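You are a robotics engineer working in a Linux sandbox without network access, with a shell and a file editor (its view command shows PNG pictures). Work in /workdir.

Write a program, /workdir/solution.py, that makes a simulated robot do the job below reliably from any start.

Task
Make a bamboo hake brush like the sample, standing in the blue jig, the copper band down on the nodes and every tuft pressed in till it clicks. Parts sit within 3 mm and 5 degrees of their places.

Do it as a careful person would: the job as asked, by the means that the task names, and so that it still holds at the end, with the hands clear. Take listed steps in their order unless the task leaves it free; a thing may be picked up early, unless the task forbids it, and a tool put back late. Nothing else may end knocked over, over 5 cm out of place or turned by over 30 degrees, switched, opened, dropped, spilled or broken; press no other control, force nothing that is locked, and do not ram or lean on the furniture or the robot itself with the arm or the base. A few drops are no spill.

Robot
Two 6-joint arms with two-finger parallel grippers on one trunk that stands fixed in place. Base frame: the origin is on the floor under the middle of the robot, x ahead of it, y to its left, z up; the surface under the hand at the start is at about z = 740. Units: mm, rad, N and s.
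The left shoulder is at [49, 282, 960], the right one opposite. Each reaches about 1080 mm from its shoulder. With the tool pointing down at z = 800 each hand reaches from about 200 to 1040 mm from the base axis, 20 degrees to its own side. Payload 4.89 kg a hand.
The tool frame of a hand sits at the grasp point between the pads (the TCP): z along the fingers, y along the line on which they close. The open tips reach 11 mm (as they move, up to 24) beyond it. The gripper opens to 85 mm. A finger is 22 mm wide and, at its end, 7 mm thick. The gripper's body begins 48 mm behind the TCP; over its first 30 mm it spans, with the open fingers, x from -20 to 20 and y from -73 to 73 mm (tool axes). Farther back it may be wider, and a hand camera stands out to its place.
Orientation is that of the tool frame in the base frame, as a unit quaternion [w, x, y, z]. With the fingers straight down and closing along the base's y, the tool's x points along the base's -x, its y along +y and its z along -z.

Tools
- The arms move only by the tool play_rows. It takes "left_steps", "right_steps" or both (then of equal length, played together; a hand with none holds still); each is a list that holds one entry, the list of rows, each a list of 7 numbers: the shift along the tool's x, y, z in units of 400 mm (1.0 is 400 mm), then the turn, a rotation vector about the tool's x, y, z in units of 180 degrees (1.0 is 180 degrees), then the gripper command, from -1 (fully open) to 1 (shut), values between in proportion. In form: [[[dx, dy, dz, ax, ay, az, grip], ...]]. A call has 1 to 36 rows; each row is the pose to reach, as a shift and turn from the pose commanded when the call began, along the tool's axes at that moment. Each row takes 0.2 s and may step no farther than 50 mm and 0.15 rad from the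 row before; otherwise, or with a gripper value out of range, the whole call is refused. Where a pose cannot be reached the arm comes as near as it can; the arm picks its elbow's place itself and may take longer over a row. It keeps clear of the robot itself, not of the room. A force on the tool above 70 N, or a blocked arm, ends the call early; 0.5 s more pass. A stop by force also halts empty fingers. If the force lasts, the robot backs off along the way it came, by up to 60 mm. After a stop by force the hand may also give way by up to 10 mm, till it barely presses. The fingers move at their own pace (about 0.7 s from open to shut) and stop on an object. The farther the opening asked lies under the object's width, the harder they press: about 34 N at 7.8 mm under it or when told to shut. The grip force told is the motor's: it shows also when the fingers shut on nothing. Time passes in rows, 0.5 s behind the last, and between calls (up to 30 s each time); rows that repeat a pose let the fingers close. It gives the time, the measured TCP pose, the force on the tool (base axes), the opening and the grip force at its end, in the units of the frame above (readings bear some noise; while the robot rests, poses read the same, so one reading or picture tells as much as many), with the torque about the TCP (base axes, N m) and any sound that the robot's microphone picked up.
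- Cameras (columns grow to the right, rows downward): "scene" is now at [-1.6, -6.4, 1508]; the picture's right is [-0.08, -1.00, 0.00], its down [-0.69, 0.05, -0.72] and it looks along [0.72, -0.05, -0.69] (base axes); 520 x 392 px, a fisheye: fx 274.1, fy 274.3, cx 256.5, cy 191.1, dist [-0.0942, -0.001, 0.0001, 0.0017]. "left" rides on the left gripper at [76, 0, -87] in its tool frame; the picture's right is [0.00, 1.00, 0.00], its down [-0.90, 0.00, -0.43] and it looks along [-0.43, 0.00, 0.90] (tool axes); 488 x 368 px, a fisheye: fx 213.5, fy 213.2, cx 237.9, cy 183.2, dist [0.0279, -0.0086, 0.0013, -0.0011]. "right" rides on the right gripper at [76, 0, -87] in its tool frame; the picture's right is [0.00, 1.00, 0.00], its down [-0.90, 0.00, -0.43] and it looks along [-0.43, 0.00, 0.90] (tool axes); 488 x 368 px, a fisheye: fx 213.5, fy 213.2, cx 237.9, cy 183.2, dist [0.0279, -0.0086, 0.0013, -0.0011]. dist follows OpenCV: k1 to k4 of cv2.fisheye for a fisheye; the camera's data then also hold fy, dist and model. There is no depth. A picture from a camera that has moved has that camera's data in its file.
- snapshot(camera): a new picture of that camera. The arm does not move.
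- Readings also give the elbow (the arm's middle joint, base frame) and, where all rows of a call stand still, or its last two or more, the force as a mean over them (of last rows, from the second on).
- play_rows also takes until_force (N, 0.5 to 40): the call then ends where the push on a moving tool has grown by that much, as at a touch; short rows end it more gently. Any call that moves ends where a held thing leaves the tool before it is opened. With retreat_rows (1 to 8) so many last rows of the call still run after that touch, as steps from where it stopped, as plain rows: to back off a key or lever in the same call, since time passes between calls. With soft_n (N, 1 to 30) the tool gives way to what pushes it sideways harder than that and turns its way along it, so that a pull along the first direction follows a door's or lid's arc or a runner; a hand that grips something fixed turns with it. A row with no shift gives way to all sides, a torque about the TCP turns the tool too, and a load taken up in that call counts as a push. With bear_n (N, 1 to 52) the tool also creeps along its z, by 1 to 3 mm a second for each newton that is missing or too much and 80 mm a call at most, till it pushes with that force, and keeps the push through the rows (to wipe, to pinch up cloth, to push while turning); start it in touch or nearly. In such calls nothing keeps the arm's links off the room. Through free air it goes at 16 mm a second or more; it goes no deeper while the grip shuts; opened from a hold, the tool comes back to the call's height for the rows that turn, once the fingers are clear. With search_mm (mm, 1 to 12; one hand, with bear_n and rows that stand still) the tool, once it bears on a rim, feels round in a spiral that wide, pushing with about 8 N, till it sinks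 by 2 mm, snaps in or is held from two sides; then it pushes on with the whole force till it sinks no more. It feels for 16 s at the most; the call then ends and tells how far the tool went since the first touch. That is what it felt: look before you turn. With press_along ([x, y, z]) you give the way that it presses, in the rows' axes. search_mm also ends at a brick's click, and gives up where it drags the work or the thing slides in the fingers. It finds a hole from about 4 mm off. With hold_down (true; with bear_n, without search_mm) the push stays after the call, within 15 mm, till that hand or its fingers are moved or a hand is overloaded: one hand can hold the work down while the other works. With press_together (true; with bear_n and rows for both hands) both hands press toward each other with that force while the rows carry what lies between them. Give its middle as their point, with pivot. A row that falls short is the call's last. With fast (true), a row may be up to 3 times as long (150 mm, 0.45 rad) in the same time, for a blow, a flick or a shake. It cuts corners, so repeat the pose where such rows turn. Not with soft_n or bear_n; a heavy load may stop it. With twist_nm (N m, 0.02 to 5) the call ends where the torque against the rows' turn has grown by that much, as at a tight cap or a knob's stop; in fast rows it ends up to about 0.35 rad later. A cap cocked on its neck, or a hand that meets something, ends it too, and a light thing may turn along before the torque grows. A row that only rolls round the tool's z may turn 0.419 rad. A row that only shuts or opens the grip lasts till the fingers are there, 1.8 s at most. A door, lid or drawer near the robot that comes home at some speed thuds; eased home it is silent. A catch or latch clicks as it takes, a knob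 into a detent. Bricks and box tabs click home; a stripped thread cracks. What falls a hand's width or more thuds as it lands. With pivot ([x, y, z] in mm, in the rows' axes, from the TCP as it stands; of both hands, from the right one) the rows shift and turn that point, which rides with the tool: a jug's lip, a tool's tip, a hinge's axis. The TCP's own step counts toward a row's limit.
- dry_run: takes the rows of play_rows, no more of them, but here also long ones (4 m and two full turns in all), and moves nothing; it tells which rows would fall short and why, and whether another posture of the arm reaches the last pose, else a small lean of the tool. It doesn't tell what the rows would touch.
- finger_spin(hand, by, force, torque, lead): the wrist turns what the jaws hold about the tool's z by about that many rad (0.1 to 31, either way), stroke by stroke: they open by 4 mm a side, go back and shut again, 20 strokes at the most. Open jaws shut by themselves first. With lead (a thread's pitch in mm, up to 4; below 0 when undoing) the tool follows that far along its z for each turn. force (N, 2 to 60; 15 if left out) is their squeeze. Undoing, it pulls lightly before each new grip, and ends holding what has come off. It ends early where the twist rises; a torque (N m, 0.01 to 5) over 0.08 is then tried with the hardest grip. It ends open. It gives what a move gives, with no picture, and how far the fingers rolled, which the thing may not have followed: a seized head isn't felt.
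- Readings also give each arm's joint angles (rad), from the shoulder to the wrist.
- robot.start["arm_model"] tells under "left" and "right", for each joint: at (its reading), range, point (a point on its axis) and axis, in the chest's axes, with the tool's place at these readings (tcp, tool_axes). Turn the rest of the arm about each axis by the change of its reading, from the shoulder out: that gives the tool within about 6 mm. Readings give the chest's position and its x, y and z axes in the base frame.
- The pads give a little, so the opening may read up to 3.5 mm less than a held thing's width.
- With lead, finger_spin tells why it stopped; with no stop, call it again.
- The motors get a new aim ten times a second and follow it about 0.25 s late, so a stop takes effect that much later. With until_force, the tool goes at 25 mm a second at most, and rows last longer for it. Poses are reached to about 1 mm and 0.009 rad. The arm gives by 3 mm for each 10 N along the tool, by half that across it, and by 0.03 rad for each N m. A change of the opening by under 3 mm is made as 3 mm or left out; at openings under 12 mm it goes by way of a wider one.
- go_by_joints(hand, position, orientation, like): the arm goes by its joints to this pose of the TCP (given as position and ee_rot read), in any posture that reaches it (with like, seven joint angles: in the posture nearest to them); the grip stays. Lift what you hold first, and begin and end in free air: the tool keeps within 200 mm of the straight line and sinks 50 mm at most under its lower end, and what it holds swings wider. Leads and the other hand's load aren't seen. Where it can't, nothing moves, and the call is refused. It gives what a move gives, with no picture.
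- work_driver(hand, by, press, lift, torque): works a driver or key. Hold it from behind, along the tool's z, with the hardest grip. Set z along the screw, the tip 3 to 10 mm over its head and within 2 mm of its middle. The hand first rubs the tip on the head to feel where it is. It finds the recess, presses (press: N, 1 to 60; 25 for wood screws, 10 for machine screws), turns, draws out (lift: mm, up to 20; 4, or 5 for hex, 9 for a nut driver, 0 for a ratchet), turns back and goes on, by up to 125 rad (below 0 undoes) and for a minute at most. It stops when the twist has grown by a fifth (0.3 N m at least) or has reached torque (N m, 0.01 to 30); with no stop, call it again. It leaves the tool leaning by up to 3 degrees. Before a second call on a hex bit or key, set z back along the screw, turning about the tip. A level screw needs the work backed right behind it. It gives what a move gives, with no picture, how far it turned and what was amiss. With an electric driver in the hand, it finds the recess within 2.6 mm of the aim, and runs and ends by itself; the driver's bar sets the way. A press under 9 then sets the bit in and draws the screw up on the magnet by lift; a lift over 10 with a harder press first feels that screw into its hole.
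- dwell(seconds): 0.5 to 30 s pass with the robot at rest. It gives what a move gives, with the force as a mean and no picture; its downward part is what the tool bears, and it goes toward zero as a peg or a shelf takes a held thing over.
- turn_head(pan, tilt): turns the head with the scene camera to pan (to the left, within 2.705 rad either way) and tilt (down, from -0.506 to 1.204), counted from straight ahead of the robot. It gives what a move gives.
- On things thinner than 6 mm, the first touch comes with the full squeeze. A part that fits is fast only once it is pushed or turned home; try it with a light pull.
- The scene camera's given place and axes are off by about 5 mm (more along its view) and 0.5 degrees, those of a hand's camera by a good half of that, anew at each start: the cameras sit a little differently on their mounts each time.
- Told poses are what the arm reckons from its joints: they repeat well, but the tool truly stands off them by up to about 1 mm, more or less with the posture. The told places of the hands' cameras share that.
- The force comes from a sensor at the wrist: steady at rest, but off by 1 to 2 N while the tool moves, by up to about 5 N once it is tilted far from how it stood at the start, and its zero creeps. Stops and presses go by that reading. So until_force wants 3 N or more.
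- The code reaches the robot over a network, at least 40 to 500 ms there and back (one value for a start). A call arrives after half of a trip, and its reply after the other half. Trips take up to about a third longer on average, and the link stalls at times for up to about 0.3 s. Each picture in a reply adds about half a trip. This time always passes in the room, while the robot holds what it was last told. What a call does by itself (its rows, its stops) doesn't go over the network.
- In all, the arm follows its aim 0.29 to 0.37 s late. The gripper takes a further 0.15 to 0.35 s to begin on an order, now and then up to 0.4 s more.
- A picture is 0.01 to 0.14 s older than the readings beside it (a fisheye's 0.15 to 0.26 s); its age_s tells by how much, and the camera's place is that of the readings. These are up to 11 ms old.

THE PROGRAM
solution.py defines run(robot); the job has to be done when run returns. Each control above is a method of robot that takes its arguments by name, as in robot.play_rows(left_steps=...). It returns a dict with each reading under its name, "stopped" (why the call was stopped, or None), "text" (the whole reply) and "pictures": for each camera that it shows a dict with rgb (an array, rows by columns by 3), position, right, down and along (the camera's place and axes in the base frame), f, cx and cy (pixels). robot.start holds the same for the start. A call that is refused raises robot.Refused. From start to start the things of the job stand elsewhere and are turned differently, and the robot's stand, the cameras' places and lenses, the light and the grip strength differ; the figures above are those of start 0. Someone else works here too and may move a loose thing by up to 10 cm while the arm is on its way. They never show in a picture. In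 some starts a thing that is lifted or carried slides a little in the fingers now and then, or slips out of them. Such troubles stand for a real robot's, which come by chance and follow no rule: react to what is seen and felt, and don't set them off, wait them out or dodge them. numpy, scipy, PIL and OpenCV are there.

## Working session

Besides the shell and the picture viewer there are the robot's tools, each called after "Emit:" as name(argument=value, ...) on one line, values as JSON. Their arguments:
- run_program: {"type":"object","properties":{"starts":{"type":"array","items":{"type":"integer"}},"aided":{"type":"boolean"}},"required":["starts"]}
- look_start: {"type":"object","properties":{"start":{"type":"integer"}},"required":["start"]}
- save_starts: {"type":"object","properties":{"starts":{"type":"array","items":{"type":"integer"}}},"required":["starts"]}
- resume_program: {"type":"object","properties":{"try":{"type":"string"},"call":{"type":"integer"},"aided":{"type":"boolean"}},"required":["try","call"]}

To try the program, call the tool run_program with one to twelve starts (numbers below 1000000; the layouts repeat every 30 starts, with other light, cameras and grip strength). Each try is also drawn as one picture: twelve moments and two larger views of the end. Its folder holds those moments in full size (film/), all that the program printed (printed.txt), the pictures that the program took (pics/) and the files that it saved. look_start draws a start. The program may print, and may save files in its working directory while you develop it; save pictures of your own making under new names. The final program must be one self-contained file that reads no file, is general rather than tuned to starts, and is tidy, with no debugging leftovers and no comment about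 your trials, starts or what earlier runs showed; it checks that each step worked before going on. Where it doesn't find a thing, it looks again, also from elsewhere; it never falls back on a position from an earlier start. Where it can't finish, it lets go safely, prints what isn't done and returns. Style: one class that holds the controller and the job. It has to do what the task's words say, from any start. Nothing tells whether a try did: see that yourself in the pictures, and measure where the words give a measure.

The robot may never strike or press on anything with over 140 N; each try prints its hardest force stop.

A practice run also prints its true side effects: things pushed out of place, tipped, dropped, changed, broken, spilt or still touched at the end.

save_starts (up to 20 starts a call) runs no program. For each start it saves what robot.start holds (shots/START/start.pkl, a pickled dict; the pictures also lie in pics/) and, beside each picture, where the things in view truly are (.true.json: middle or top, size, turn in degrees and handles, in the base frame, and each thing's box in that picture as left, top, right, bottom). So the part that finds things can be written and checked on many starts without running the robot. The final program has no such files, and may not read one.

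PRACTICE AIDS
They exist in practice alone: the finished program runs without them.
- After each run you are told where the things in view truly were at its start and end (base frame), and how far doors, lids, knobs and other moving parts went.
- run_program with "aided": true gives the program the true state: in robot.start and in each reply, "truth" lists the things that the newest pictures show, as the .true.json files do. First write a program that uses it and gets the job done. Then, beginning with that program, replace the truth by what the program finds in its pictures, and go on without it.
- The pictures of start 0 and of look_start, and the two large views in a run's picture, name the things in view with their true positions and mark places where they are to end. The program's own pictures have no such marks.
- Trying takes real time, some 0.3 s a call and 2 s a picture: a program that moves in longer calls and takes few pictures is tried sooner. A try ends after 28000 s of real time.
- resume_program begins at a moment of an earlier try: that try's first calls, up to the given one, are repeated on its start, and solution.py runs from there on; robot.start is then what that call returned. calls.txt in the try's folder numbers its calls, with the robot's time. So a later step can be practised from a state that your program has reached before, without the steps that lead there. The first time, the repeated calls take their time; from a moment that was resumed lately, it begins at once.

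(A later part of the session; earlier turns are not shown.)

Emit:
run_program(starts=[0,3,4,5,6,9,11,12,13,14,15,16], aided=true)

```text
start 0: the program ran to its end; ended at 140 s after 67 calls; force stops 0; side effects: hake tuft4 is still touched; picture: runs/013_start0/film.png
truly, at the start (base frame, mm): walnut butt bar middle [794.0, -99.0, 763.0], turned -153.0 degrees; bamboo pipe middle [610.0, 325.0, 813.0], turned -90.0 degrees; bamboo pipe middle [610.0, 277.0, 813.0], turned -90.0 degrees; bamboo pipe middle [610.0, 229.0, 813.0], turned -90.0 degrees; bamboo pipe middle [610.0, 181.0, 813.0], turned -90.0 degrees; bamboo pipe middle [610.0, 133.0, 813.0], turned -90.0 degrees; copper band middle [714.0, -192.0, 756.0], turned -139.0 degrees; goat hair tuft middle [570.0, -348.0, 773.0], turned 123.0 degrees; goat hair tuft middle [527.0, -37.0, 773.0], turned -169.0 degrees; goat hair tuft middle [523.0, -74.0, 773.0], turned -157.0 degrees; goat hair tuft middle [606.0, -410.0, 756.0], turned -10.0 degrees; goat hair tuft middle [587.0, -419.0, 773.0], turned 93.0 degrees; bamboo sample brush middle [770.0, -320.0, 835.0], turned -90.0 degrees; iron brush jig middle [650.0, -15.0, 762.0], turned -90.0 degrees; brush parts board middle [650.0, -15.0, 758.0], turned -90.0 degrees; yellow painting smock middle [689.0, 582.0, 772.0], its own corners (two of the hem, then the upper outer ends) [[684.0, 661.0, 741.0], [694.0, 589.0, 741.0], [591.0, 533.0, 741.0], [766.0, 637.0, 741.0]], the middle of its top edge [667.0, 499.0, 745.0], 20% lying open
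truly, at the end (base frame, mm): walnut butt bar middle [794.0, -99.0, 763.0], turned -153.0 degrees; bamboo pipe middle [610.0, 325.0, 813.0], turned -90.0 degrees; bamboo pipe middle [610.0, 277.0, 813.0], turned -90.0 degrees; bamboo pipe middle [610.0, 229.0, 813.0], turned -90.0 degrees; bamboo pipe middle [610.0, 181.0, 813.0], turned -90.0 degrees; bamboo pipe middle [610.0, 133.0, 813.0], turned -90.0 degrees; copper band middle [714.0, -192.0, 756.0], turned -139.0 degrees; goat hair tuft middle [570.0, -348.0, 773.0], turned 123.0 degrees; goat hair tuft middle [527.0, -37.0, 773.0], turned -169.0 degrees; goat hair tuft middle [523.0, -74.0, 773.0], turned -157.0 degrees; goat hair tuft middle [630.0, -435.0, 773.0], turned -75.0 degrees; goat hair tuft middle [534.0, -408.0, 799.0], turned -29.0 degrees; bamboo sample brush middle [770.0, -320.0, 835.0], turned -90.0 degrees; yellow painting smock middle [689.0, 582.0, 772.0], its own corners (two of the hem, then the upper outer ends) [[684.0, 661.0, 741.0], [694.0, 589.0, 741.0], [591.0, 533.0, 741.0], [766.0, 637.0, 741.0]], the middle of its top edge [667.0, 499.0, 745.0], 20% lying open; brush parts board middle [650.0, -15.0, 758.0], turned -90.0 degrees; iron brush jig middle [650.0, -15.0, 762.0], turned -90.0 degrees
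-420.    24.5] z[ 0. -0.  1.] y90.0 head 90 pitch 45 cpu 0.4
  97.0 #46   measure [18] moved [ 0.05 -0.03  0.  ] [ -43.68 -394.35    6.8 ] z[-0.02 -1.    0.  ] y88.9  | est-true [ 0.7  1.  -0.1] yaw -10.0 tilt 88
 101.3 #48   measure [18, 19] moved [ 0.05 -0.04  0.  ] [ -43.63 -394.39    6.8 ] z[-0.02 -1.    0.  ] y89.0  | est-true [ 0.7  0.9 -0.1] yaw -10.0 tilt 88
 105.8 #50   picked True w 12.8 33.7  | est-true [ 0.4  0.9 -0.1] yaw -7.0 tilt 89
 110.6 #52   held 20 px [1.61 1.47 1.   1.4  0.   0.   0.  ] shift [-0.08  0.03 -0.06] turn [ 0.    0.01 -0.  ] w 12.8  | est-true [ 0.3  0.1 -0.9] yaw -75.0 tilt 2
 113.6 #53     touch 3 True tool [ -19.94 -400.9    25.8 ] F [-1.4  0.7  3.6]  | est-true [ 0.3 -0.  -1.1] yaw -75.0 tilt 2
 116.5 #55   let go [ -20.03 -420.3    23.79] z[0. 0. 1.] y89.9  | est-true [ 0.3 -0.  -0.1] yaw -75.0 tilt 0 real 135
 116.5 #55 CHOOSE tuft [ -87.74 -411.3     6.8 ] z[-0.98 -0.18  0.  ] y10.3 right head 10 pitch -30 open 29.6 to [-120.  -420.    24.5] z[-0.  0.  1.] y-90.0 head -90 pitch 60 cpu 0.3
 122.0 #57   measure [21] moved [0.57 0.46 0.  ] [ -87.17 -410.84    6.8 ] z[-0.99 -0.16  0.  ] y9.3  | est-true [ 1.2 -0.5 -0.1] yaw 98.0 tilt 88
 124.7 #59   measure [21, 22] moved [-0.14  0.11  0.  ] [ -87.31 -410.73    6.8 ] z[-0.99 -0.17  0.  ] y9.5  | est-true [ 1.  -0.3 -0.1] yaw 98.0 tilt 88
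 129.5 #61   picked True w 14.4 33.3  | est-true [ 1.  -0.3 -1.2] yaw 97.0 tilt 88
Trouble: the right arm fell short (stopped in row 23 (right hand): the arm was blocked (forearm on something outside); the commanded pose is now the measured one).
Trouble: the right arm fell short (stopped in row 3 (right hand): the arm was blocked; the commanded pose is now the measured one).
Trouble: the right arm fell short (stopped in row 3 (right hand): the arm was blocked; the commanded pose is now the measured one).
Trouble: the right arm fell short (stopped in row 3 (right hand): the arm was blocked (forearm on something outside); the commanded pose is now the measured one).
Not finished: too much has gone wrong. Still to be put in: bar, pipe, pipe, pipe, pipe, pipe, band, tuft, tuft, tuft, tuft, tuft.
Trouble: the right arm fell short (stopped in row 2 (right hand): the arm was blocked (forearm on something outside); the commanded pose is now the measured one).
Trouble: the right arm fell short (stopped in row 3 (right hand): the arm was blocked (forearm on something outside); the commanded pose is now the measured one).
 140.0 #67 end, real 160

start 3: the program ran to its end; ended at 440 s after 179 calls; force stops 0; side effects: none; picture: runs/013_start3/film.png
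truly, at the start (base frame, mm): walnut butt bar middle [857.0, -31.0, 763.0], turned 88.0 degrees; bamboo pipe middle [660.0, 325.0, 813.0], turned -90.0 degrees; bamboo pipe middle [660.0, 277.0, 813.0], turned -90.0 degrees; bamboo pipe middle [660.0, 229.0, 813.0], turned -90.0 degrees; bamboo pipe middle [660.0, 181.0, 813.0], turned -90.0 degrees; bamboo pipe middle [660.0, 133.0, 813.0], turned -90.0 degrees; copper band middle [777.0, -140.0, 756.0], turned -156.0 degrees; goat hair tuft middle [646.0, -451.0, 773.0], turned 41.0 degrees; goat hair tuft middle [622.0, -345.0, 773.0], turned -63.0 degrees; goat hair tuft middle [660.0, -259.0, 780.0], turned -90.0 degrees; goat hair tuft middle [635.0, -398.0, 773.0], turned 149.0 degrees; goat hair tuft middle [615.0, -96.0, 773.0], turned -81.0 degrees; bamboo sample brush middle [820.0, -320.0, 835.0], turned -90.0 degrees; iron brush jig middle [700.0, -15.0, 762.0], turned -90.0 degrees; brush parts board middle [700.0, -15.0, 758.0], turned -90.0 degrees
truly, at the end (base frame, mm): walnut butt bar middle [700.0, -14.0, 777.0], turned 90.0 degrees; bamboo pipe middle [700.0, 18.0, 827.0], turned -87.0 degrees; bamboo pipe middle [700.0, 2.0, 827.0], turned -90.0 degrees; bamboo pipe middle [700.0, -15.0, 827.0], turned -90.0 degrees; bamboo pipe middle [700.0, -31.0, 827.0], turned -90.0 degrees; bamboo pipe middle [700.0, -47.0, 827.0], turned -88.0 degrees; copper band middle [700.0, -15.0, 846.0], turned -90.0 degrees; goat hair tuft middle [700.0, -47.0, 903.0], turned 44.0 degrees; goat hair tuft middle [701.0, -15.0, 903.0], turned -63.0 degrees; goat hair tuft middle [700.0, 2.0, 903.0], turned -90.0 degrees; goat hair tuft middle [701.0, -31.0, 903.0], turned 149.0 degrees; goat hair tuft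 middle [700.0, 18.0, 903.0], turned -77.0 degrees; yellow painting smock middle [739.0, 582.0, 772.0], its own corners (two of the hem, then the upper outer ends) [[734.0, 661.0, 741.0], [744.0, 589.0, 741.0], [641.0, 533.0, 741.0], [816.0, 637.0, 741.0]], the middle of its top edge [717.0, 499.0, 745.0], 20% lying open
77   24.5 ] z[0. 0. 1.] y90.0  | est-true [ 0.5  0.8 -0.7] yaw 149.0 tilt 0
 379.4 #156   measure [45, 46] moved [-0.32 -0.22  0.  ] [ -65.89 -381.99   24.5 ] z[0. 0. 1.] y90.0  | est-true [ 0.2  0.6 -0.7] yaw 149.0 tilt 0
 385.3 #158   picked True w 13.6 28.6  | est-true [ 0.   0.5 -1.6] yaw 149.0 tilt 1
 390.3 #160   held 47 px [ 0.42  1.91  1.1   1.09  0.   -0.   -0.8 ] shift [-0.02 -0.1  -0.02] turn [-0.    0.03 -0.  ] w 13.6  | est-true [ 0.3 -0.2 -1.5] yaw 149.0 tilt 1
 390.3 #160   remeasure 47 pipe share 0.58 top [ -0.   -15.37 138.  ] moved [-0.39  0.72 -0.  ]  | est-true [-0.4 -0.2 -1.2] yaw -90.0 tilt 0
 395.7 #161     touch 4 True tool [ 0.3  -0.29  0.92] F [0.4 0.1 1.2]  | est-true [-0.4  0.1 -1.8] yaw 149.0 tilt 1
 395.7 #162     ['heard: snap']
 398.5 #162     touch 17 True tool [  0.8  -14.59 178.1 ] F [ 0.4 -0.1  1.8]  | est-true [ 0.4  0.7 -1.2] yaw 149.0 tilt 0
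 401.9 #164   let go [  1.11 -15.   153.02] z[-0.01  0.    1.  ] y90.3  | est-true [ 0.4  0.7 -2.2] yaw 149.0 tilt 0 real 422
 401.9 #164 CHOOSE tuft [ -53.23 -436.34   24.5 ] z[0. 0. 1.] y90.0 right head 90 pitch -0 open 29.5 final cpu 0.1
 405.1 #166   measure [48] moved [-1.63  1.2   0.  ] [ -54.86 -435.14   24.5 ] z[0. 0. 1.] y90.0  | est-true [ 0.3  0.4 -0.7] yaw 41.0 tilt 0
 407.9 #168   measure [48, 49] moved [-0.14  0.05  0.  ] [ -54.99 -435.09   24.5 ] z[0. 0. 1.] y90.0  | est-true [ 0.2  0.5 -0.7] yaw 41.0 tilt 0
 414.2 #170   picked True w 14.0 28.6  | est-true [ 0.2  0.6 -1.5] yaw 41.0 tilt 0
 419.1 #172   held 50 px [ 1.    2.99  1.23  1.19 -0.    0.   -1.5 ] shift [-0.01 -0.37  2.03] turn [ 0.   -0.92 -0.  ] w 14.0  | est-true [ 0.5  0.9 -3.6] yaw 41.0 tilt 0
 422.5 #174   held 51 px [0.36 0.26 1.05 0.98 0.   0.02 1.5 ] shift [-0.02 -0.05 -0.  ] turn [-0.   -0.03  0.  ] w 14.0  | est-true [ 0.7  0.9 -2.8] yaw 41.0 tilt 1
 422.5 #174   remeasure 51 pipe share 0.59 top [ -0.02 -31.4  138.  ] moved [-0.54  0.93 -0.  ]  | est-true [ 0.7 -0.1 -1.2] yaw -90.0 tilt 0
 428.1 #175     touch 4 True tool [-0.08  0.06 -0.83] F [ 0.1 -0.   1.5]  | est-true [ 0.1  0.3 -3.5] yaw 41.0 tilt 1
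 428.1 #176     !!SLID tuft [ 0.37  0.58 -2.8 ] tilt 0 w 14.0 29.0 touch
 428.1 #176     ['heard: snap']
 430.9 #176     touch 17 False tool [ -0.24 -30.89 174.6 ] F [-0.3  0.3 16.2]  | est-true [ 0.7  0.7 -6.3] yaw 43.0 tilt 0
 434.9 #178   let go [  0.41 -31.04 147.88] z[-0.01 -0.    1.  ] y90.2  | est-true [ 0.7  0.7 -7.3] yaw 44.0 tilt 0 real 460
The brush is made.
 440.0 #179 end, real 463

start 4: the program ran to its end; ended at 431 s after 201 calls; force stops 0; side effects: none; picture: runs/013_start4/film.png
truly, at the start (base frame, mm): walnut butt bar middle [683.0, 165.0, 763.0], turned -118.0 degrees; bamboo pipe middle [610.0, 325.0, 813.0], turned -90.0 degrees; bamboo pipe middle [610.0, 277.0, 813.0], turned -90.0 degrees; bamboo pipe middle [610.0, 229.0, 813.0], turned -90.0 degrees; bamboo pipe middle [610.0, 181.0, 813.0], turned -90.0 degrees; bamboo pipe middle [610.0, 133.0, 813.0], turned -90.0 degrees; copper band middle [783.0, -8.0, 756.0], turned 46.0 degrees; goat hair tuft middle [606.0, -408.0, 773.0], turned -37.0 degrees; goat hair tuft middle [610.0, -211.0, 780.0], turned -90.0 degrees; goat hair tuft middle [610.0, -259.0, 780.0], turned -90.0 degrees; goat hair tuft middle [610.0, -307.0, 780.0], turned -90.0 degrees; goat hair tuft middle [610.0, -355.0, 780.0], turned -90.0 degrees; bamboo sample brush middle [770.0, -320.0, 835.0], turned -90.0 degrees; iron brush jig middle [650.0, -15.0, 762.0], turned -90.0 degrees; brush parts board middle [650.0, -15.0, 758.0], turned -90.0 degrees; yellow painting smock middle [689.0, 582.0, 772.0], its own corners (two of the hem, then the upper outer ends) [[684.0, 661.0, 741.0], [694.0, 589.0, 741.0], [591.0, 533.0, 741.0], [766.0, 637.0, 741.0]], the middle of its top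 edge [667.0, 499.0, 745.0], 20% lying open
truly, at the end (base frame, mm): walnut butt bar middle [650.0, -16.0, 777.0], turned -90.0 degrees; bamboo pipe middle [649.0, 17.0, 827.0], turned -91.0 degrees; bamboo pipe middle [649.0, 1.0, 827.0], turned -90.0 degrees; bamboo pipe middle [649.0, -16.0, 827.0], turned -90.0 degrees; bamboo pipe middle [649.0, -32.0, 827.0], turned -90.0 degrees; bamboo pipe middle [649.0, -49.0, 827.0], turned -92.0 degrees; copper band middle [649.0, -16.0, 846.0], turned 90.0 degrees; goat hair tuft middle [649.0, -49.0, 903.0], turned -41.0 degrees; goat hair tuft middle [650.0, 17.0, 903.0], turned -90.0 degrees; goat hair tuft middle [649.0, 1.0, 903.0], turned -90.0 degrees; goat hair tuft middle [649.0, -16.0, 903.0], turned -90.0 degrees; goat hair tuft middle [649.0, -32.0, 903.0], turned -90.0 degrees; yellow painting smock middle [689.0, 582.0, 772.0], its own corners (two of the hem, then the upper outer ends) [[684.0, 661.0, 741.0], [694.0, 589.0, 741.0], [591.0, 533.0, 741.0], [766.0, 637.0, 741.0]], the middle of its top edge [667.0, 499.0, 745.0], 20% lying open; bamboo sample brush middle [770.0, -320.0, 835.0], turned -90.0 degrees
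0.01 -0.01  1.  ] y90.0  | est-true [ 0.3  0.3 -2.8] yaw -90.0 tilt 0 real 417
 375.5 #176 CHOOSE tuft [ -40.  -341.    31.5] z[0. 0. 1.] y90.0 right head 90 pitch -0 open 29.5 final cpu 0.1
 378.8 #178   measure [50] moved [-1.11  1.23  0.  ] [ -41.11 -339.77   31.5 ] z[0. 0. 1.] y90.0  | est-true [-0.5 -0.2  0.3] yaw -90.0 tilt 0
 381.0 #180   measure [50, 51] moved [-0.03  0.06  0.  ] [ -41.14 -339.7    31.5 ] z[0. 0. 1.] y90.0  | est-true [-0.6 -0.1  0.3] yaw -90.0 tilt 0
 386.1 #182   picked True w 13.9 26.9  | est-true [ 0.2 -0.1 -0.6] yaw -90.0 tilt 1
 390.6 #184   held 52 px [0.11 1.1  1.   1.01 0.   0.   0.  ] shift [-0.07  0.02 -0.05] turn [ 0.   -0.02 -0.  ] w 13.7  | est-true [0.  0.1 0.6] yaw -90.0 tilt 1
 390.6 #184   remeasure 52 pipe share 0.70 top [ -0.3  -15.82 138.  ] moved [-1.1   0.48 -0.  ]  | est-true [ 0.3  0.8 -0.2] yaw -89.0 tilt 0
 395.2 #185     touch 4 True tool [-0.18  0.1   1.45] F [0.6 0.3 1.5]  | est-true [-0.6 -0.  -0.3] yaw -90.0 tilt 1
 395.2 #186     ['heard: snap']
 397.9 #186     touch 17 True tool [  0.38 -15.3  176.9 ] F [0.6 0.5 1.5]  | est-true [ 0.3  0.7 -1. ] yaw -90.0 tilt 0
 401.0 #188   let go [  0.46 -14.99 152.25] z[-0. -0.  1.] y90.2  | est-true [ 0.3  1.7 -2. ] yaw -90.0 tilt 0 real 448
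 401.0 #188 CHOOSE tuft [ -44.76 -392.82   24.5 ] z[0. 0. 1.] y90.0 right head 90 pitch -0 open 29.5 final cpu 0.1
 404.0 #190   measure [53] moved [-0.46  0.82  0.  ] [ -45.22 -392.     24.5 ] z[0. 0. 1.] y90.0  | est-true [-0.5  0.6  0.3] yaw -37.0 tilt 0
 406.2 #192   measure [53, 54] moved [ 0.27 -0.97  0.  ] [ -44.95 -392.97   24.5 ] z[0. 0. 1.] y90.0  | est-true [-0.3 -0.4  0.3] yaw -37.0 tilt 0
 411.5 #194   picked True w 13.2 26.6  | est-true [-0.4 -0.3 -0.7] yaw -37.0 tilt 1
 416.0 #196   held 55 px [1.88 0.93 1.   0.83 0.   0.   0.  ] shift [-0.04  0.05 -0.02] turn [-0.   -0.01  0.  ] w 13.2  | est-true [-0.1 -0.1 -0.6] yaw -37.0 tilt 1
 416.0 #196   remeasure 55 pipe share 0.63 top [ -0.5  -33.47 137.99] moved [-1.5  -0.2  -0.01]  | est-true [ 0.2  0.1 -0.2] yaw -90.0 tilt 0
 420.6 #197     touch 4 True tool [-0.42  0.28  1.12] F [ 0.2 -0.1  1.8]  | est-true [-0.  -0.6 -0.6] yaw -37.0 tilt 1
 420.6 #198     ['heard: snap']
 423.3 #198     touch 17 True tool [ -0.36 -33.2  176.5 ] F [ 0.1 -0.1  1.4]  | est-true [-0.4 -0.4 -1.7] yaw -40.0 tilt 0
 426.3 #200   let go [ -0.27 -33.09 151.52] z[-0.01 -0.01  1.  ] y90.2  | est-true [ 0.6  0.6 -2.7] yaw -41.0 tilt 0 real 481
The brush is made.
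 431.2 #201 end, real 485

start 5: the program ran to its end; ended at 349 s after 176 calls; force stops 0; side effects: none; picture: runs/013_start5/film.png
truly, at the start (base frame, mm): walnut butt bar middle [858.0, 223.0, 763.0], turned -167.0 degrees; bamboo pipe middle [660.0, 375.0, 813.0], turned -90.0 degrees; bamboo pipe middle [660.0, 327.0, 813.0], turned -90.0 degrees; bamboo pipe middle [660.0, 279.0, 813.0], turned -90.0 degrees; bamboo pipe middle [660.0, 231.0, 813.0], turned -90.0 degrees; bamboo pipe middle [660.0, 183.0, 813.0], turned -90.0 degrees; copper band middle [831.0, -131.0, 756.0], turned -61.0 degrees; goat hair tuft middle [602.0, -38.0, 773.0], turned 154.0 degrees; goat hair tuft middle [656.0, -344.0, 773.0], turned -94.0 degrees; goat hair tuft middle [628.0, -293.0, 773.0], turned -62.0 degrees; goat hair tuft middle [660.0, -257.0, 780.0], turned -90.0 degrees; goat hair tuft middle [647.0, -404.0, 773.0], turned 35.0 degrees; iron brush jig middle [700.0, 35.0, 762.0], turned -90.0 degrees; brush parts board middle [700.0, 35.0, 758.0], turned -90.0 degrees; bamboo sample brush middle [820.0, -270.0, 835.0], turned -90.0 degrees
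truly, at the end (base frame, mm): walnut butt bar middle [700.0, 35.0, 777.0], turned -90.0 degrees; bamboo pipe middle [700.0, 67.0, 827.0], turned -89.0 degrees; bamboo pipe middle [700.0, 51.0, 827.0], turned -91.0 degrees; bamboo pipe middle [699.0, 34.0, 827.0], turned -91.0 degrees; bamboo pipe middle [699.0, 18.0, 827.0], turned -91.0 degrees; bamboo pipe middle [699.0, 2.0, 827.0], turned -88.0 degrees; copper band middle [699.0, 34.0, 846.0], turned -90.0 degrees; goat hair tuft middle [700.0, 67.0, 903.0], turned 155.0 degrees; goat hair tuft middle [699.0, 18.0, 903.0], turned -96.0 degrees; goat hair tuft middle [699.0, 34.0, 903.0], turned -63.0 degrees; goat hair tuft middle [699.0, 51.0, 903.0], turned -91.0 degrees; goat hair tuft middle [699.0, 2.0, 903.0], turned 39.0 degrees
-0.01 -0.    1.  ] y90.0  | est-true [-0.9  0.3 -1.4] yaw -63.0 tilt 1 real 343
 299.0 #151 CHOOSE tuft [ -44.74 -378.09   24.5 ] z[0. 0. 1.] y90.0 right head 90 pitch -0 open 29.5 final cpu 0.1
 302.1 #153   measure [45] moved [-0.29 -0.84  0.  ] [ -45.03 -378.93   24.5 ] z[0. 0. 1.] y90.0  | est-true [-1.2 -0.2  0.2] yaw -94.0 tilt 0
 303.8 #155   measure [45, 46] moved [0.26 0.02 0.  ] [ -44.77 -378.91   24.5 ] z[0. 0. 1.] y90.0  | est-true [-0.9 -0.2  0.2] yaw -94.0 tilt 0
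 308.2 #157   picked True w 13.1 41.2  | est-true [-0.5 -0.3 -0.7] yaw -94.0 tilt 0
 312.7 #159   held 47 px [1.36 1.08 1.   0.88 0.   0.   0.  ] shift [-0.08  0.09 -0.04] turn [-0.   -0.08  0.  ] w 13.1  | est-true [-0.4 -0.9  0. ] yaw -94.0 tilt 0
 312.7 #159   remeasure 47 pipe share 0.69 top [  0.01 -16.83 138.  ] moved [-0.43  0.11 -0.  ]  | est-true [-0.5 -0.2 -0.3] yaw -90.0 tilt 0
 316.8 #160     touch 4 True tool [0.19 0.51 1.34] F [ 0.1 -0.2  1.5]  | est-true [-0.5 -0.6 -0.5] yaw -94.0 tilt 0
 316.8 #161     ['heard: snap']
 319.3 #161     touch 17 True tool [  0.33 -16.65 177.6 ] F [-0.  -0.2  2. ]  | est-true [-0.3 -0.8 -0.9] yaw -96.0 tilt 0
 322.1 #163   let go [  0.34 -16.52 152.44] z[-0.  0.  1.] y90.1  | est-true [-0.3 -0.8 -1.9] yaw -96.0 tilt 0 real 368
 322.1 #163 CHOOSE tuft [ -53.42 -437.76   24.5 ] z[0. 0. 1.] y90.0 right head 90 pitch -0 open 29.5 final cpu 0.1
 324.8 #165   measure [48] moved [-0.32 -0.78  0.  ] [ -53.74 -438.54   24.5 ] z[0. 0. 1.] y90.0  | est-true [-0.9  0.1  0.2] yaw 35.0 tilt 0
 326.5 #167   measure [48, 49] moved [ 0.1  -0.45  0.  ] [ -53.64 -438.99   24.5 ] z[0. 0. 1.] y90.0  | est-true [-0.8 -0.3  0.2] yaw 35.0 tilt 0
 330.8 #169   picked True w 13.1 40.0  | est-true [-0.2 -0.3 -0.8] yaw 35.0 tilt 0
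 335.3 #171   held 50 px [0.89 1.64 1.04 1.   0.   0.   0.7 ] shift [-0.11  0.11 -0.04] turn [-0.   -0.21  0.  ] w 13.1  | est-true [-0.3 -0.8 -0.5] yaw 35.0 tilt 1
 335.3 #171   remeasure 50 pipe share 0.69 top [ -0.23 -32.58 138.  ] moved [-0.8  -0.09 -0.  ]  | est-true [-0.6  0.1 -0.3] yaw -90.0 tilt 0
 339.3 #172     touch 4 True tool [-0.44 -0.24  1.34] F [ 0.1 -0.1  1.8]  | est-true [-0.2 -1.1 -0.5] yaw 36.0 tilt 1
 339.3 #173     ['heard: snap']
 341.8 #173     touch 17 True tool [  0.51 -32.85 177.9 ] F [-0.1  0.2  1.7]  | est-true [-0.1 -0.6 -0.8] yaw 39.0 tilt 0
 344.3 #175   let go [  0.54 -32.34 152.54] z[-0.01 -0.    1.  ] y90.0  | est-true [ 0.9  0.4 -1.8] yaw 39.0 tilt 0 real 394
The brush is made.
 349.0 #176 end, real 397

start 6: the program ran to its end; ended at 439 s after 211 calls; force stops 0; side effects: none; picture: runs/013_start6/film.png
truly, at the start (base frame, mm): walnut butt bar middle [850.0, 8.0, 763.0], turned 34.0 degrees; bamboo pipe middle [660.0, 375.0, 813.0], turned -90.0 degrees; bamboo pipe middle [660.0, 327.0, 813.0], turned -90.0 degrees; bamboo pipe middle [660.0, 279.0, 813.0], turned -90.0 degrees; bamboo pipe middle [660.0, 231.0, 813.0], turned -90.0 degrees; bamboo pipe middle [660.0, 183.0, 813.0], turned -90.0 degrees; copper band middle [834.0, -89.0, 756.0], turned 32.0 degrees; goat hair tuft middle [591.0, 6.0, 773.0], turned -85.0 degrees; goat hair tuft middle [628.0, -32.0, 773.0], turned -44.0 degrees; goat hair tuft middle [595.0, -53.0, 773.0], turned 77.0 degrees; goat hair tuft middle [634.0, -361.0, 756.0], turned -15.0 degrees; goat hair tuft middle [648.0, -404.0, 773.0], turned -17.0 degrees; bamboo sample brush middle [820.0, -270.0, 835.0], turned -90.0 degrees; iron brush jig middle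 [700.0, 35.0, 762.0], turned -90.0 degrees; brush parts board middle [700.0, 35.0, 758.0], turned -90.0 degrees
truly, at the end (base frame, mm): walnut butt bar middle [700.0, 35.0, 777.0], turned 90.0 degrees; bamboo pipe middle [700.0, 68.0, 827.0], turned -90.0 degrees; bamboo pipe middle [700.0, 51.0, 827.0], turned -88.0 degrees; bamboo pipe middle [700.0, 34.0, 827.0], turned -91.0 degrees; bamboo pipe middle [700.0, 19.0, 827.0], turned -90.0 degrees; bamboo pipe middle [700.0, 2.0, 827.0], turned -88.0 degrees; copper band middle [700.0, 35.0, 846.0], turned 90.0 degrees; goat hair tuft middle [700.0, 51.0, 903.0], turned -82.0 degrees; goat hair tuft middle [700.0, 68.0, 903.0], turned -29.0 degrees; goat hair tuft middle [700.0, 34.0, 903.0], turned 76.0 degrees; goat hair tuft middle [700.0, 19.0, 903.0], turned 0.0 degrees; goat hair tuft middle [700.0, 2.0, 903.0], turned -15.0 degrees; yellow painting smock middle [739.0, 632.0, 772.0], its own corners (two of the hem, then the upper outer ends) [[734.0, 711.0, 741.0], [744.0, 639.0, 741.0], [641.0, 583.0, 741.0], [816.0, 687.0, 741.0]], the middle of its top edge [717.0, 549.0, 745.0], 20% lying open
E tuft [ -99.84 -350.15   24.5 ] z[ 0. -0.  1.] y135.0 right head 90 pitch -0 open 29.5 final cpu 0.1
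 389.2 #188   measure [55] moved [-0.49 -0.02  0.  ] [-100.33 -350.17   24.5 ] z[ 0. -0.  1.] y135.0  | est-true [-0.7 -0.7  0.1] yaw 0.0 tilt 0
 391.1 #190   measure [55, 56] moved [-0.07 -0.02  0.  ] [-100.4  -350.19   24.5 ] z[ 0. -0.  1.] y135.0  | est-true [-0.8 -0.7  0.1] yaw 0.0 tilt 0
 395.9 #192   picked True w 13.5 34.4  | est-true [-0.3 -0.6 -0.9] yaw 0.0 tilt 1
 400.3 #194   held 57 px [ 1.46  0.85  1.03  0.8   0.    0.   -0.7 ] shift [-0.1   0.13 -0.04] turn [ 0.   -0.16 -0.  ] w 13.5  | est-true [-0.9 -0.5 -0.3] yaw 0.0 tilt 1
 400.3 #194   remeasure 57 pipe share 0.73 top [ -0.65 -15.73 137.99] moved [-0.75  0.76 -0.01]  | est-true [-0.9 -1.1 -0.4] yaw -90.0 tilt 0
 404.6 #195     touch 4 True tool [0.12 0.22 0.94] F [ 0.2 -0.4  1.6]  | est-true [-0.2 -0.2 -1. ] yaw 0.0 tilt 1
 404.6 #196     ['heard: snap']
 407.2 #196     touch 17 True tool [ -0.53 -15.15 178.2 ] F [0.7 0.3 1.4]  | est-true [-0.2 -0.6 -0.9] yaw 0.0 tilt 1
 409.9 #198   let go [ -0.51 -15.14 152.54] z[-0.01 -0.01  1.  ] y135.1  | est-true [-1.2  0.4 -1.9] yaw 0.0 tilt 0 real 450
 409.9 #198 CHOOSE tuft [ -52.74 -439.41   24.5 ] z[0. 0. 1.] y90.0 right head 90 pitch -0 open 29.5 final cpu 0.1
 412.9 #200   measure [58] moved [0.5  0.99 0.  ] [ -52.25 -438.42   24.5 ] z[0. 0. 1.] y90.0  | est-true [-0.5  0.1  0.1] yaw -17.0 tilt 0
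 414.8 #202   measure [58, 59] moved [ 0.07 -0.32  0.  ] [ -52.17 -438.74   24.5 ] z[0. 0. 1.] y90.0  | est-true [-0.5 -0.2  0.1] yaw -17.0 tilt 0
 419.6 #204   picked True w 14.0 33.5  | est-true [-0.1 -0.2  0.1] yaw -16.0 tilt 0
 424.2 #206   held 60 px [ 0.57  1.91  1.02  1.    0.    0.   -1.4 ] shift [-0.08  0.16 -0.04] turn [ 0.   -0.06  0.  ] w 14.0  | est-true [-1.  -0.5 -0.8] yaw -16.0 tilt 0
 424.2 #206   remeasure 60 pipe share 0.65 top [ -0.03 -32.63 138.  ] moved [-0.23  0.37 -0.  ]  | est-true [-0.6 -0.4 -0.4] yaw -89.0 tilt 0
 428.5 #207     touch 4 True tool [-0.87  0.15  1.04] F [-0.2 -0.3  1.8]  | est-true [-0.6 -0.  -0.9] yaw -16.0 tilt 0
 428.5 #208     !!SLID tuft [-0.37  0.12 -2.1 ] tilt 0 w 14.0 33.9 touch
 428.5 #208     ['heard: snap']
 431.0 #208     touch 17 False tool [  0.26 -32.25 175.4 ] F [-0.3 -0.2 17.7]  | est-true [-0.4 -0.4 -3. ] yaw -16.0 tilt 0
 433.8 #210   let go [  0.24 -31.94 150.44] z[-0.01 -0.    1.  ] y90.1  | est-true [-0.4  0.6 -4. ] yaw -15.0 tilt 0 real 479
The brush is made.
 438.6 #211 end, real 482

start 9: the program ran to its end; ended at 448 s after 202 calls; force stops 0; side effects: none; picture: runs/013_start9/film.png
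truly, at the start (base frame, mm): walnut butt bar middle [846.0, 130.0, 763.0], turned 165.0 degrees; bamboo pipe middle [660.0, 275.0, 813.0], turned -90.0 degrees; bamboo pipe middle [660.0, 227.0, 813.0], turned -90.0 degrees; bamboo pipe middle [660.0, 179.0, 813.0], turned -90.0 degrees; bamboo pipe middle [660.0, 131.0, 813.0], turned -90.0 degrees; bamboo pipe middle [660.0, 83.0, 813.0], turned -90.0 degrees; copper band middle [842.0, -96.0, 756.0], turned -86.0 degrees; goat hair tuft middle [568.0, -132.0, 773.0], turned 85.0 degrees; goat hair tuft middle [660.0, -261.0, 780.0], turned -90.0 degrees; goat hair tuft middle [647.0, -176.0, 773.0], turned 54.0 degrees; goat hair tuft middle [635.0, -435.0, 773.0], turned 1.0 degrees; goat hair tuft middle [660.0, -405.0, 780.0], turned -90.0 degrees; iron brush jig middle [700.0, -65.0, 762.0], turned -90.0 degrees; brush parts board middle [700.0, -65.0, 758.0], turned -90.0 degrees; bamboo sample brush middle [820.0, -370.0, 835.0], turned -90.0 degrees
truly, at the end (base frame, mm): walnut butt bar middle [700.0, -65.0, 777.0], turned 90.0 degrees; bamboo pipe middle [700.0, -32.0, 827.0], turned -93.0 degrees; bamboo pipe middle [699.0, -49.0, 827.0], turned -89.0 degrees; bamboo pipe middle [699.0, -64.0, 827.0], turned -91.0 degrees; bamboo pipe middle [699.0, -81.0, 827.0], turned -90.0 degrees; bamboo pipe middle [699.0, -98.0, 827.0], turned -90.0 degrees; copper band middle [699.0, -65.0, 846.0], turned -90.0 degrees; goat hair tuft middle [699.0, -49.0, 903.0], turned 68.0 degrees; goat hair tuft middle [699.0, -65.0, 903.0], turned -90.0 degrees; goat hair tuft middle [700.0, -32.0, 903.0], turned 49.0 degrees; goat hair tuft middle [699.0, -98.0, 903.0], turned 1.0 degrees; goat hair tuft middle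 [699.0, -82.0, 903.0], turned -90.0 degrees; yellow painting smock middle [739.0, 532.0, 772.0], its own corners (two of the hem, then the upper outer ends) [[734.0, 611.0, 741.0], [744.0, 539.0, 741.0], [641.0, 483.0, 741.0], [816.0, 587.0, 741.0]], the middle of its top edge [717.0, 449.0, 745.0], 20% lying open
et go [  0.76   0.92 153.32] z[-0.01  0.    1.  ] y90.2  | est-true [ 0.7 -0.2 -0.7] yaw -90.0 tilt 0 real 447
 390.4 #177 CHOOSE tuft [ -40.  -341.    31.5] z[0. 0. 1.] y90.0 right head 90 pitch -0 open 29.5 final cpu 0.1
 393.8 #179   measure [49] moved [1.54 0.62 0.  ] [ -38.46 -340.38   31.5 ] z[0. 0. 1.] y90.0  | est-true [-0.4 -0.3  0.5] yaw -90.0 tilt 0
 396.2 #181   measure [49, 50] moved [0.23 0.04 0.  ] [ -38.23 -340.34   31.5 ] z[0. 0. 1.] y90.0  | est-true [-0.1 -0.2  0.5] yaw -90.0 tilt 0
 401.7 #183   picked True w 13.5 37.5  | est-true [ 0.6 -0.2 -1.3] yaw -90.0 tilt 1
 406.1 #185   held 51 px [0.3  0.09 1.   0.97 0.   0.   0.  ] shift [ 0.01 -0.02  0.01] turn [ 0.    0.01 -0.  ] w 13.5  | est-true [ 0.   0.3 -1.1] yaw -90.0 tilt 1
 406.1 #185   remeasure 51 pipe share 0.65 top [  0.12 -16.55 138.  ] moved [ 0.01 -0.23  0.  ]  | est-true [0.3 0.2 0. ] yaw -90.0 tilt 0
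 411.1 #186     touch 4 True tool [-0.53  0.23  0.29] F [0.  0.  0.8]  | est-true [ 0.3 -0.4 -1.2] yaw -90.0 tilt 1
 411.1 #187     ['heard: snap']
 413.7 #187     touch 17 True tool [ -0.34 -16.21 177.7 ] F [0.1 0.2 2.1]  | est-true [-0.4 -0.1 -0.4] yaw -90.0 tilt 0
 416.8 #189   let go [ -0.21 -15.98 152.59] z[-0.  0.  1.] y90.2  | est-true [-0.4 -0.1 -1.4] yaw -90.0 tilt 0 real 483
 416.8 #189 CHOOSE tuft [ -64.34 -370.76   24.5 ] z[0. 0. 1.] y90.0 right head 90 pitch -0 open 29.5 final cpu 0.1
 420.2 #191   measure [52] moved [1.15 0.51 0.  ] [ -63.19 -370.25   24.5 ] z[0. 0. 1.] y90.0  | est-true [-0.2  0.   0.5] yaw 1.0 tilt 0
 422.5 #193   measure [52, 53] moved [0.03 0.01 0.  ] [ -63.16 -370.24   24.5 ] z[0. 0. 1.] y90.0  | est-true [-0.2  0.   0.5] yaw 1.0 tilt 0
 428.0 #195   picked True w 13.5 38.1  | est-true [-0.3 -0.  -0.3] yaw 1.0 tilt 1
 432.6 #197   held 54 px [0.44 1.34 1.   1.02 0.   0.   0.  ] shift [-0.07  0.07 -0.04] turn [ 0.   -0.07  0.  ] w 13.5  | est-true [0.5 0.3 0.4] yaw 1.0 tilt 1
 432.6 #197   remeasure 54 pipe share 0.67 top [  0.07 -32.79 138.  ] moved [-0.04 -0.08  0.  ]  | est-true [ 0.1 -0.1  0. ] yaw -90.0 tilt 0
 437.4 #198     touch 4 True tool [-0.79  0.72  1.44] F [ 0.1 -0.1  0.8]  | est-true [-0.1 -0.2 -0.1] yaw 1.0 tilt 1
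 437.4 #199     ['heard: snap']
 440.2 #199     touch 17 True tool [  0.05 -32.71 177.5 ] F [0.5 0.3 1.5]  | est-true [-0.1 -0.2 -0.1] yaw 1.0 tilt 0
 443.3 #201   let go [  0.18 -32.12 152.94] z[-0.01 -0.    1.  ] y90.1  | est-true [ 0.9  0.8 -1.1] yaw 1.0 tilt 0 real 516
The brush is made.
 448.3 #202 end, real 520

start 11: the program ran to its end; ended at 428 s after 208 calls; force stops 0; side effects: none; picture: runs/013_start11/film.png
truly, at the start (base frame, mm): walnut butt bar middle [792.0, 189.0, 763.0], turned 61.0 degrees; bamboo pipe middle [610.0, 325.0, 813.0], turned -90.0 degrees; bamboo pipe middle [610.0, 277.0, 813.0], turned -90.0 degrees; bamboo pipe middle [610.0, 229.0, 813.0], turned -90.0 degrees; bamboo pipe middle [610.0, 181.0, 813.0], turned -90.0 degrees; bamboo pipe middle [610.0, 133.0, 813.0], turned -90.0 degrees; copper band middle [801.0, -40.0, 756.0], turned 78.0 degrees; goat hair tuft middle [610.0, -163.0, 780.0], turned -90.0 degrees; goat hair tuft middle [571.0, -377.0, 773.0], turned -138.0 degrees; goat hair tuft middle [610.0, -259.0, 780.0], turned -90.0 degrees; goat hair tuft middle [595.0, -429.0, 773.0], turned 121.0 degrees; goat hair tuft middle [610.0, -123.0, 773.0], turned -90.0 degrees; bamboo sample brush middle [770.0, -320.0, 835.0], turned -90.0 degrees; iron brush jig middle [650.0, -15.0, 762.0], turned -90.0 degrees; brush parts board middle [650.0, -15.0, 758.0], turned -90.0 degrees
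truly, at the end (base frame, mm): walnut butt bar middle [649.0, -7.0, 783.0], turned 90.0 degrees; bamboo pipe middle [649.0, 17.0, 837.0], turned -87.0 degrees; bamboo pipe middle [649.0, 0.0, 835.0], turned -99.0 degrees; bamboo pipe middle [649.0, -16.0, 833.0], turned -102.0 degrees; bamboo pipe middle [649.0, -33.0, 830.0], turned -75.0 degrees; bamboo pipe middle [650.0, -48.0, 828.0], turned -105.0 degrees; copper band middle [649.0, -19.0, 851.0], turned 91.0 degrees; goat hair tuft middle [648.0, -14.0, 909.0], turned -99.0 degrees; goat hair tuft middle [649.0, -47.0, 905.0], turned -121.0 degrees; goat hair tuft middle [649.0, -31.0, 907.0], turned -103.0 degrees; goat hair tuft middle [670.0, -191.0, 773.0], turned 120.0 degrees; goat hair tuft middle [648.0, 3.0, 912.0], turned -87.0 degrees; yellow painting smock middle [689.0, 582.0, 772.0], its own corners (two of the hem, then the upper outer ends) [[684.0, 661.0, 741.0], [694.0, 589.0, 741.0], [591.0, 533.0, 741.0], [766.0, 637.0, 741.0]], the middle of its top edge [667.0, 499.0, 745.0], 20% lying open; bamboo sample brush middle [770.0, -320.0, 835.0], turned -90.0 degrees
 yaw 120.0 tilt 1
 370.1 #179   let go [  20.63 -175.2    22.09] z[-0. -0.  1.] y90.0  | est-true [-0.1  1.9 -3.3] yaw 120.0 tilt 0 real 410
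 370.1 #179 CHOOSE tuft [  20.63 -175.2    24.5 ] z[0. 0. 1.] y90.0 right head 90 pitch -0 open 29.5 final cpu 0.1
 373.2 #181   measure [51] moved [ 0.07 -1.29  0.  ] [  20.7  -176.49   24.5 ] z[0. 0. 1.] y90.0  | est-true [-0.   0.6  0.1] yaw 120.0 tilt 0
 375.2 #183   measure [51, 52] moved [ 0.05 -0.01  0.  ] [  20.75 -176.49   24.5 ] z[0. 0. 1.] y90.0  | est-true [0.  0.6 0.1] yaw 120.0 tilt 0
 380.0 #185   picked True w 13.7 22.7  | est-true [-0.1  0.5 -0.8] yaw 120.0 tilt 1
 380.0 #186     !!SLID tuft [-0.1  -0.13 -2.7 ] tilt 2 w 13.7 22.5 
Trouble: the right arm fell short (None).
Trouble: the right arm fell short (None).
 389.4 #189   held 53 px [2.78 1.18 1.32 1.27 0.   0.   2.2 ] shift [-0.78  0.03 -1.25] turn [ 0.   -2.22 -0.  ] w 13.7  | est-true [-0.4  1.3 -2.3] yaw 120.0 tilt 2
 391.2 #191   held 54 px [ 0.38  0.71  1.    1.05  0.   -0.   -0.  ] shift [0.05 0.14 0.04] turn [0.   0.01 0.  ] w 13.7  | est-true [-0.3  1.6 -2.1] yaw 120.0 tilt 1
 394.5 #192     touch 3 True tool [  19.54 -174.91   46.6 ] F [ 0.1 -0.   0.7]  | est-true [-0.4  1.8 -2.6] yaw 120.0 tilt 1
 397.3 #194   let go [  19.37 -175.3    22.81] z[0. 0. 1.] y90.0  | est-true [-0.4  1.8 -1.6] yaw 120.0 tilt 0 real 444
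 397.3 #194 CHOOSE tuft [  19.37 -175.3    24.5 ] z[0. 0. 1.] y90.0 right head 90 pitch -0 open 29.5 final cpu 0.1
 400.9 #196   measure [55] moved [ 0.22 -1.07  0.  ] [  19.59 -176.37   24.5 ] z[0. 0. 1.] y90.0  | est-true [-0.2  0.7  0.1] yaw 120.0 tilt 0
 402.9 #198   measure [55, 56] moved [ 0.12 -0.04  0.  ] [  19.71 -176.41   24.5 ] z[0. 0. 1.] y90.0  | est-true [-0.   0.7  0.1] yaw 120.0 tilt 0
 407.7 #200   picked True w 13.7 22.3  | est-true [-0.2  0.7  0.2] yaw 120.0 tilt 0
 407.7 #201     !!SLID tuft [ 0.04 -0.15 -3.6 ] tilt 2 w 13.7 22.4 
Trouble: the right arm fell short (None).
Trouble: the right arm fell short (None).
Not finished: too much has gone wrong. Still to be put in: tuft.
 417.1 #204   held 57 px [2.21 0.53 1.08 1.02 0.   0.   0.8 ] shift [-0.16 -0.16 -0.1 ] turn [ 0.   -0.13 -0.  ] w 13.7  | est-true [ 0.3  0.9 -2.8] yaw 120.0 tilt 1
 420.5 #205     touch 3 True tool [  19.54 -175.51   46.7 ] F [0.  0.3 1.2]  | est-true [-0.   0.8 -3.5] yaw 120.0 tilt 1
 423.3 #207   let go [  19.74 -175.28   21.9 ] z[-0. -0.  1.] y90.0  | est-true [-0.   0.8 -2.5] yaw 120.0 tilt 0 real 478
 428.2 #208 end, real 482

start 12: the program ran to its end; ended at 440 s after 204 calls; force stops 0; side effects: none; picture: runs/013_start12/film.png
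truly, at the start (base frame, mm): walnut butt bar middle [787.0, -95.0, 763.0], turned 24.0 degrees; bamboo pipe middle [610.0, 375.0, 813.0], turned -90.0 degrees; bamboo pipe middle [610.0, 327.0, 813.0], turned -90.0 degrees; bamboo pipe middle [610.0, 279.0, 813.0], turned -90.0 degrees; bamboo pipe middle [610.0, 231.0, 813.0], turned -90.0 degrees; bamboo pipe middle [610.0, 183.0, 813.0], turned -90.0 degrees; copper band middle [814.0, 44.0, 756.0], turned 108.0 degrees; goat hair tuft middle [569.0, -15.0, 773.0], turned -106.0 degrees; goat hair tuft middle [601.0, -56.0, 756.0], turned -167.0 degrees; goat hair tuft middle [570.0, -48.0, 773.0], turned 51.0 degrees; goat hair tuft middle [531.0, -4.0, 773.0], turned 124.0 degrees; goat hair tuft middle [580.0, -289.0, 773.0], turned 115.0 degrees; bamboo sample brush middle [770.0, -270.0, 835.0], turned -90.0 degrees; iron brush jig middle [650.0, 35.0, 762.0], turned -90.0 degrees; brush parts board middle [650.0, 35.0, 758.0], turned -90.0 degrees
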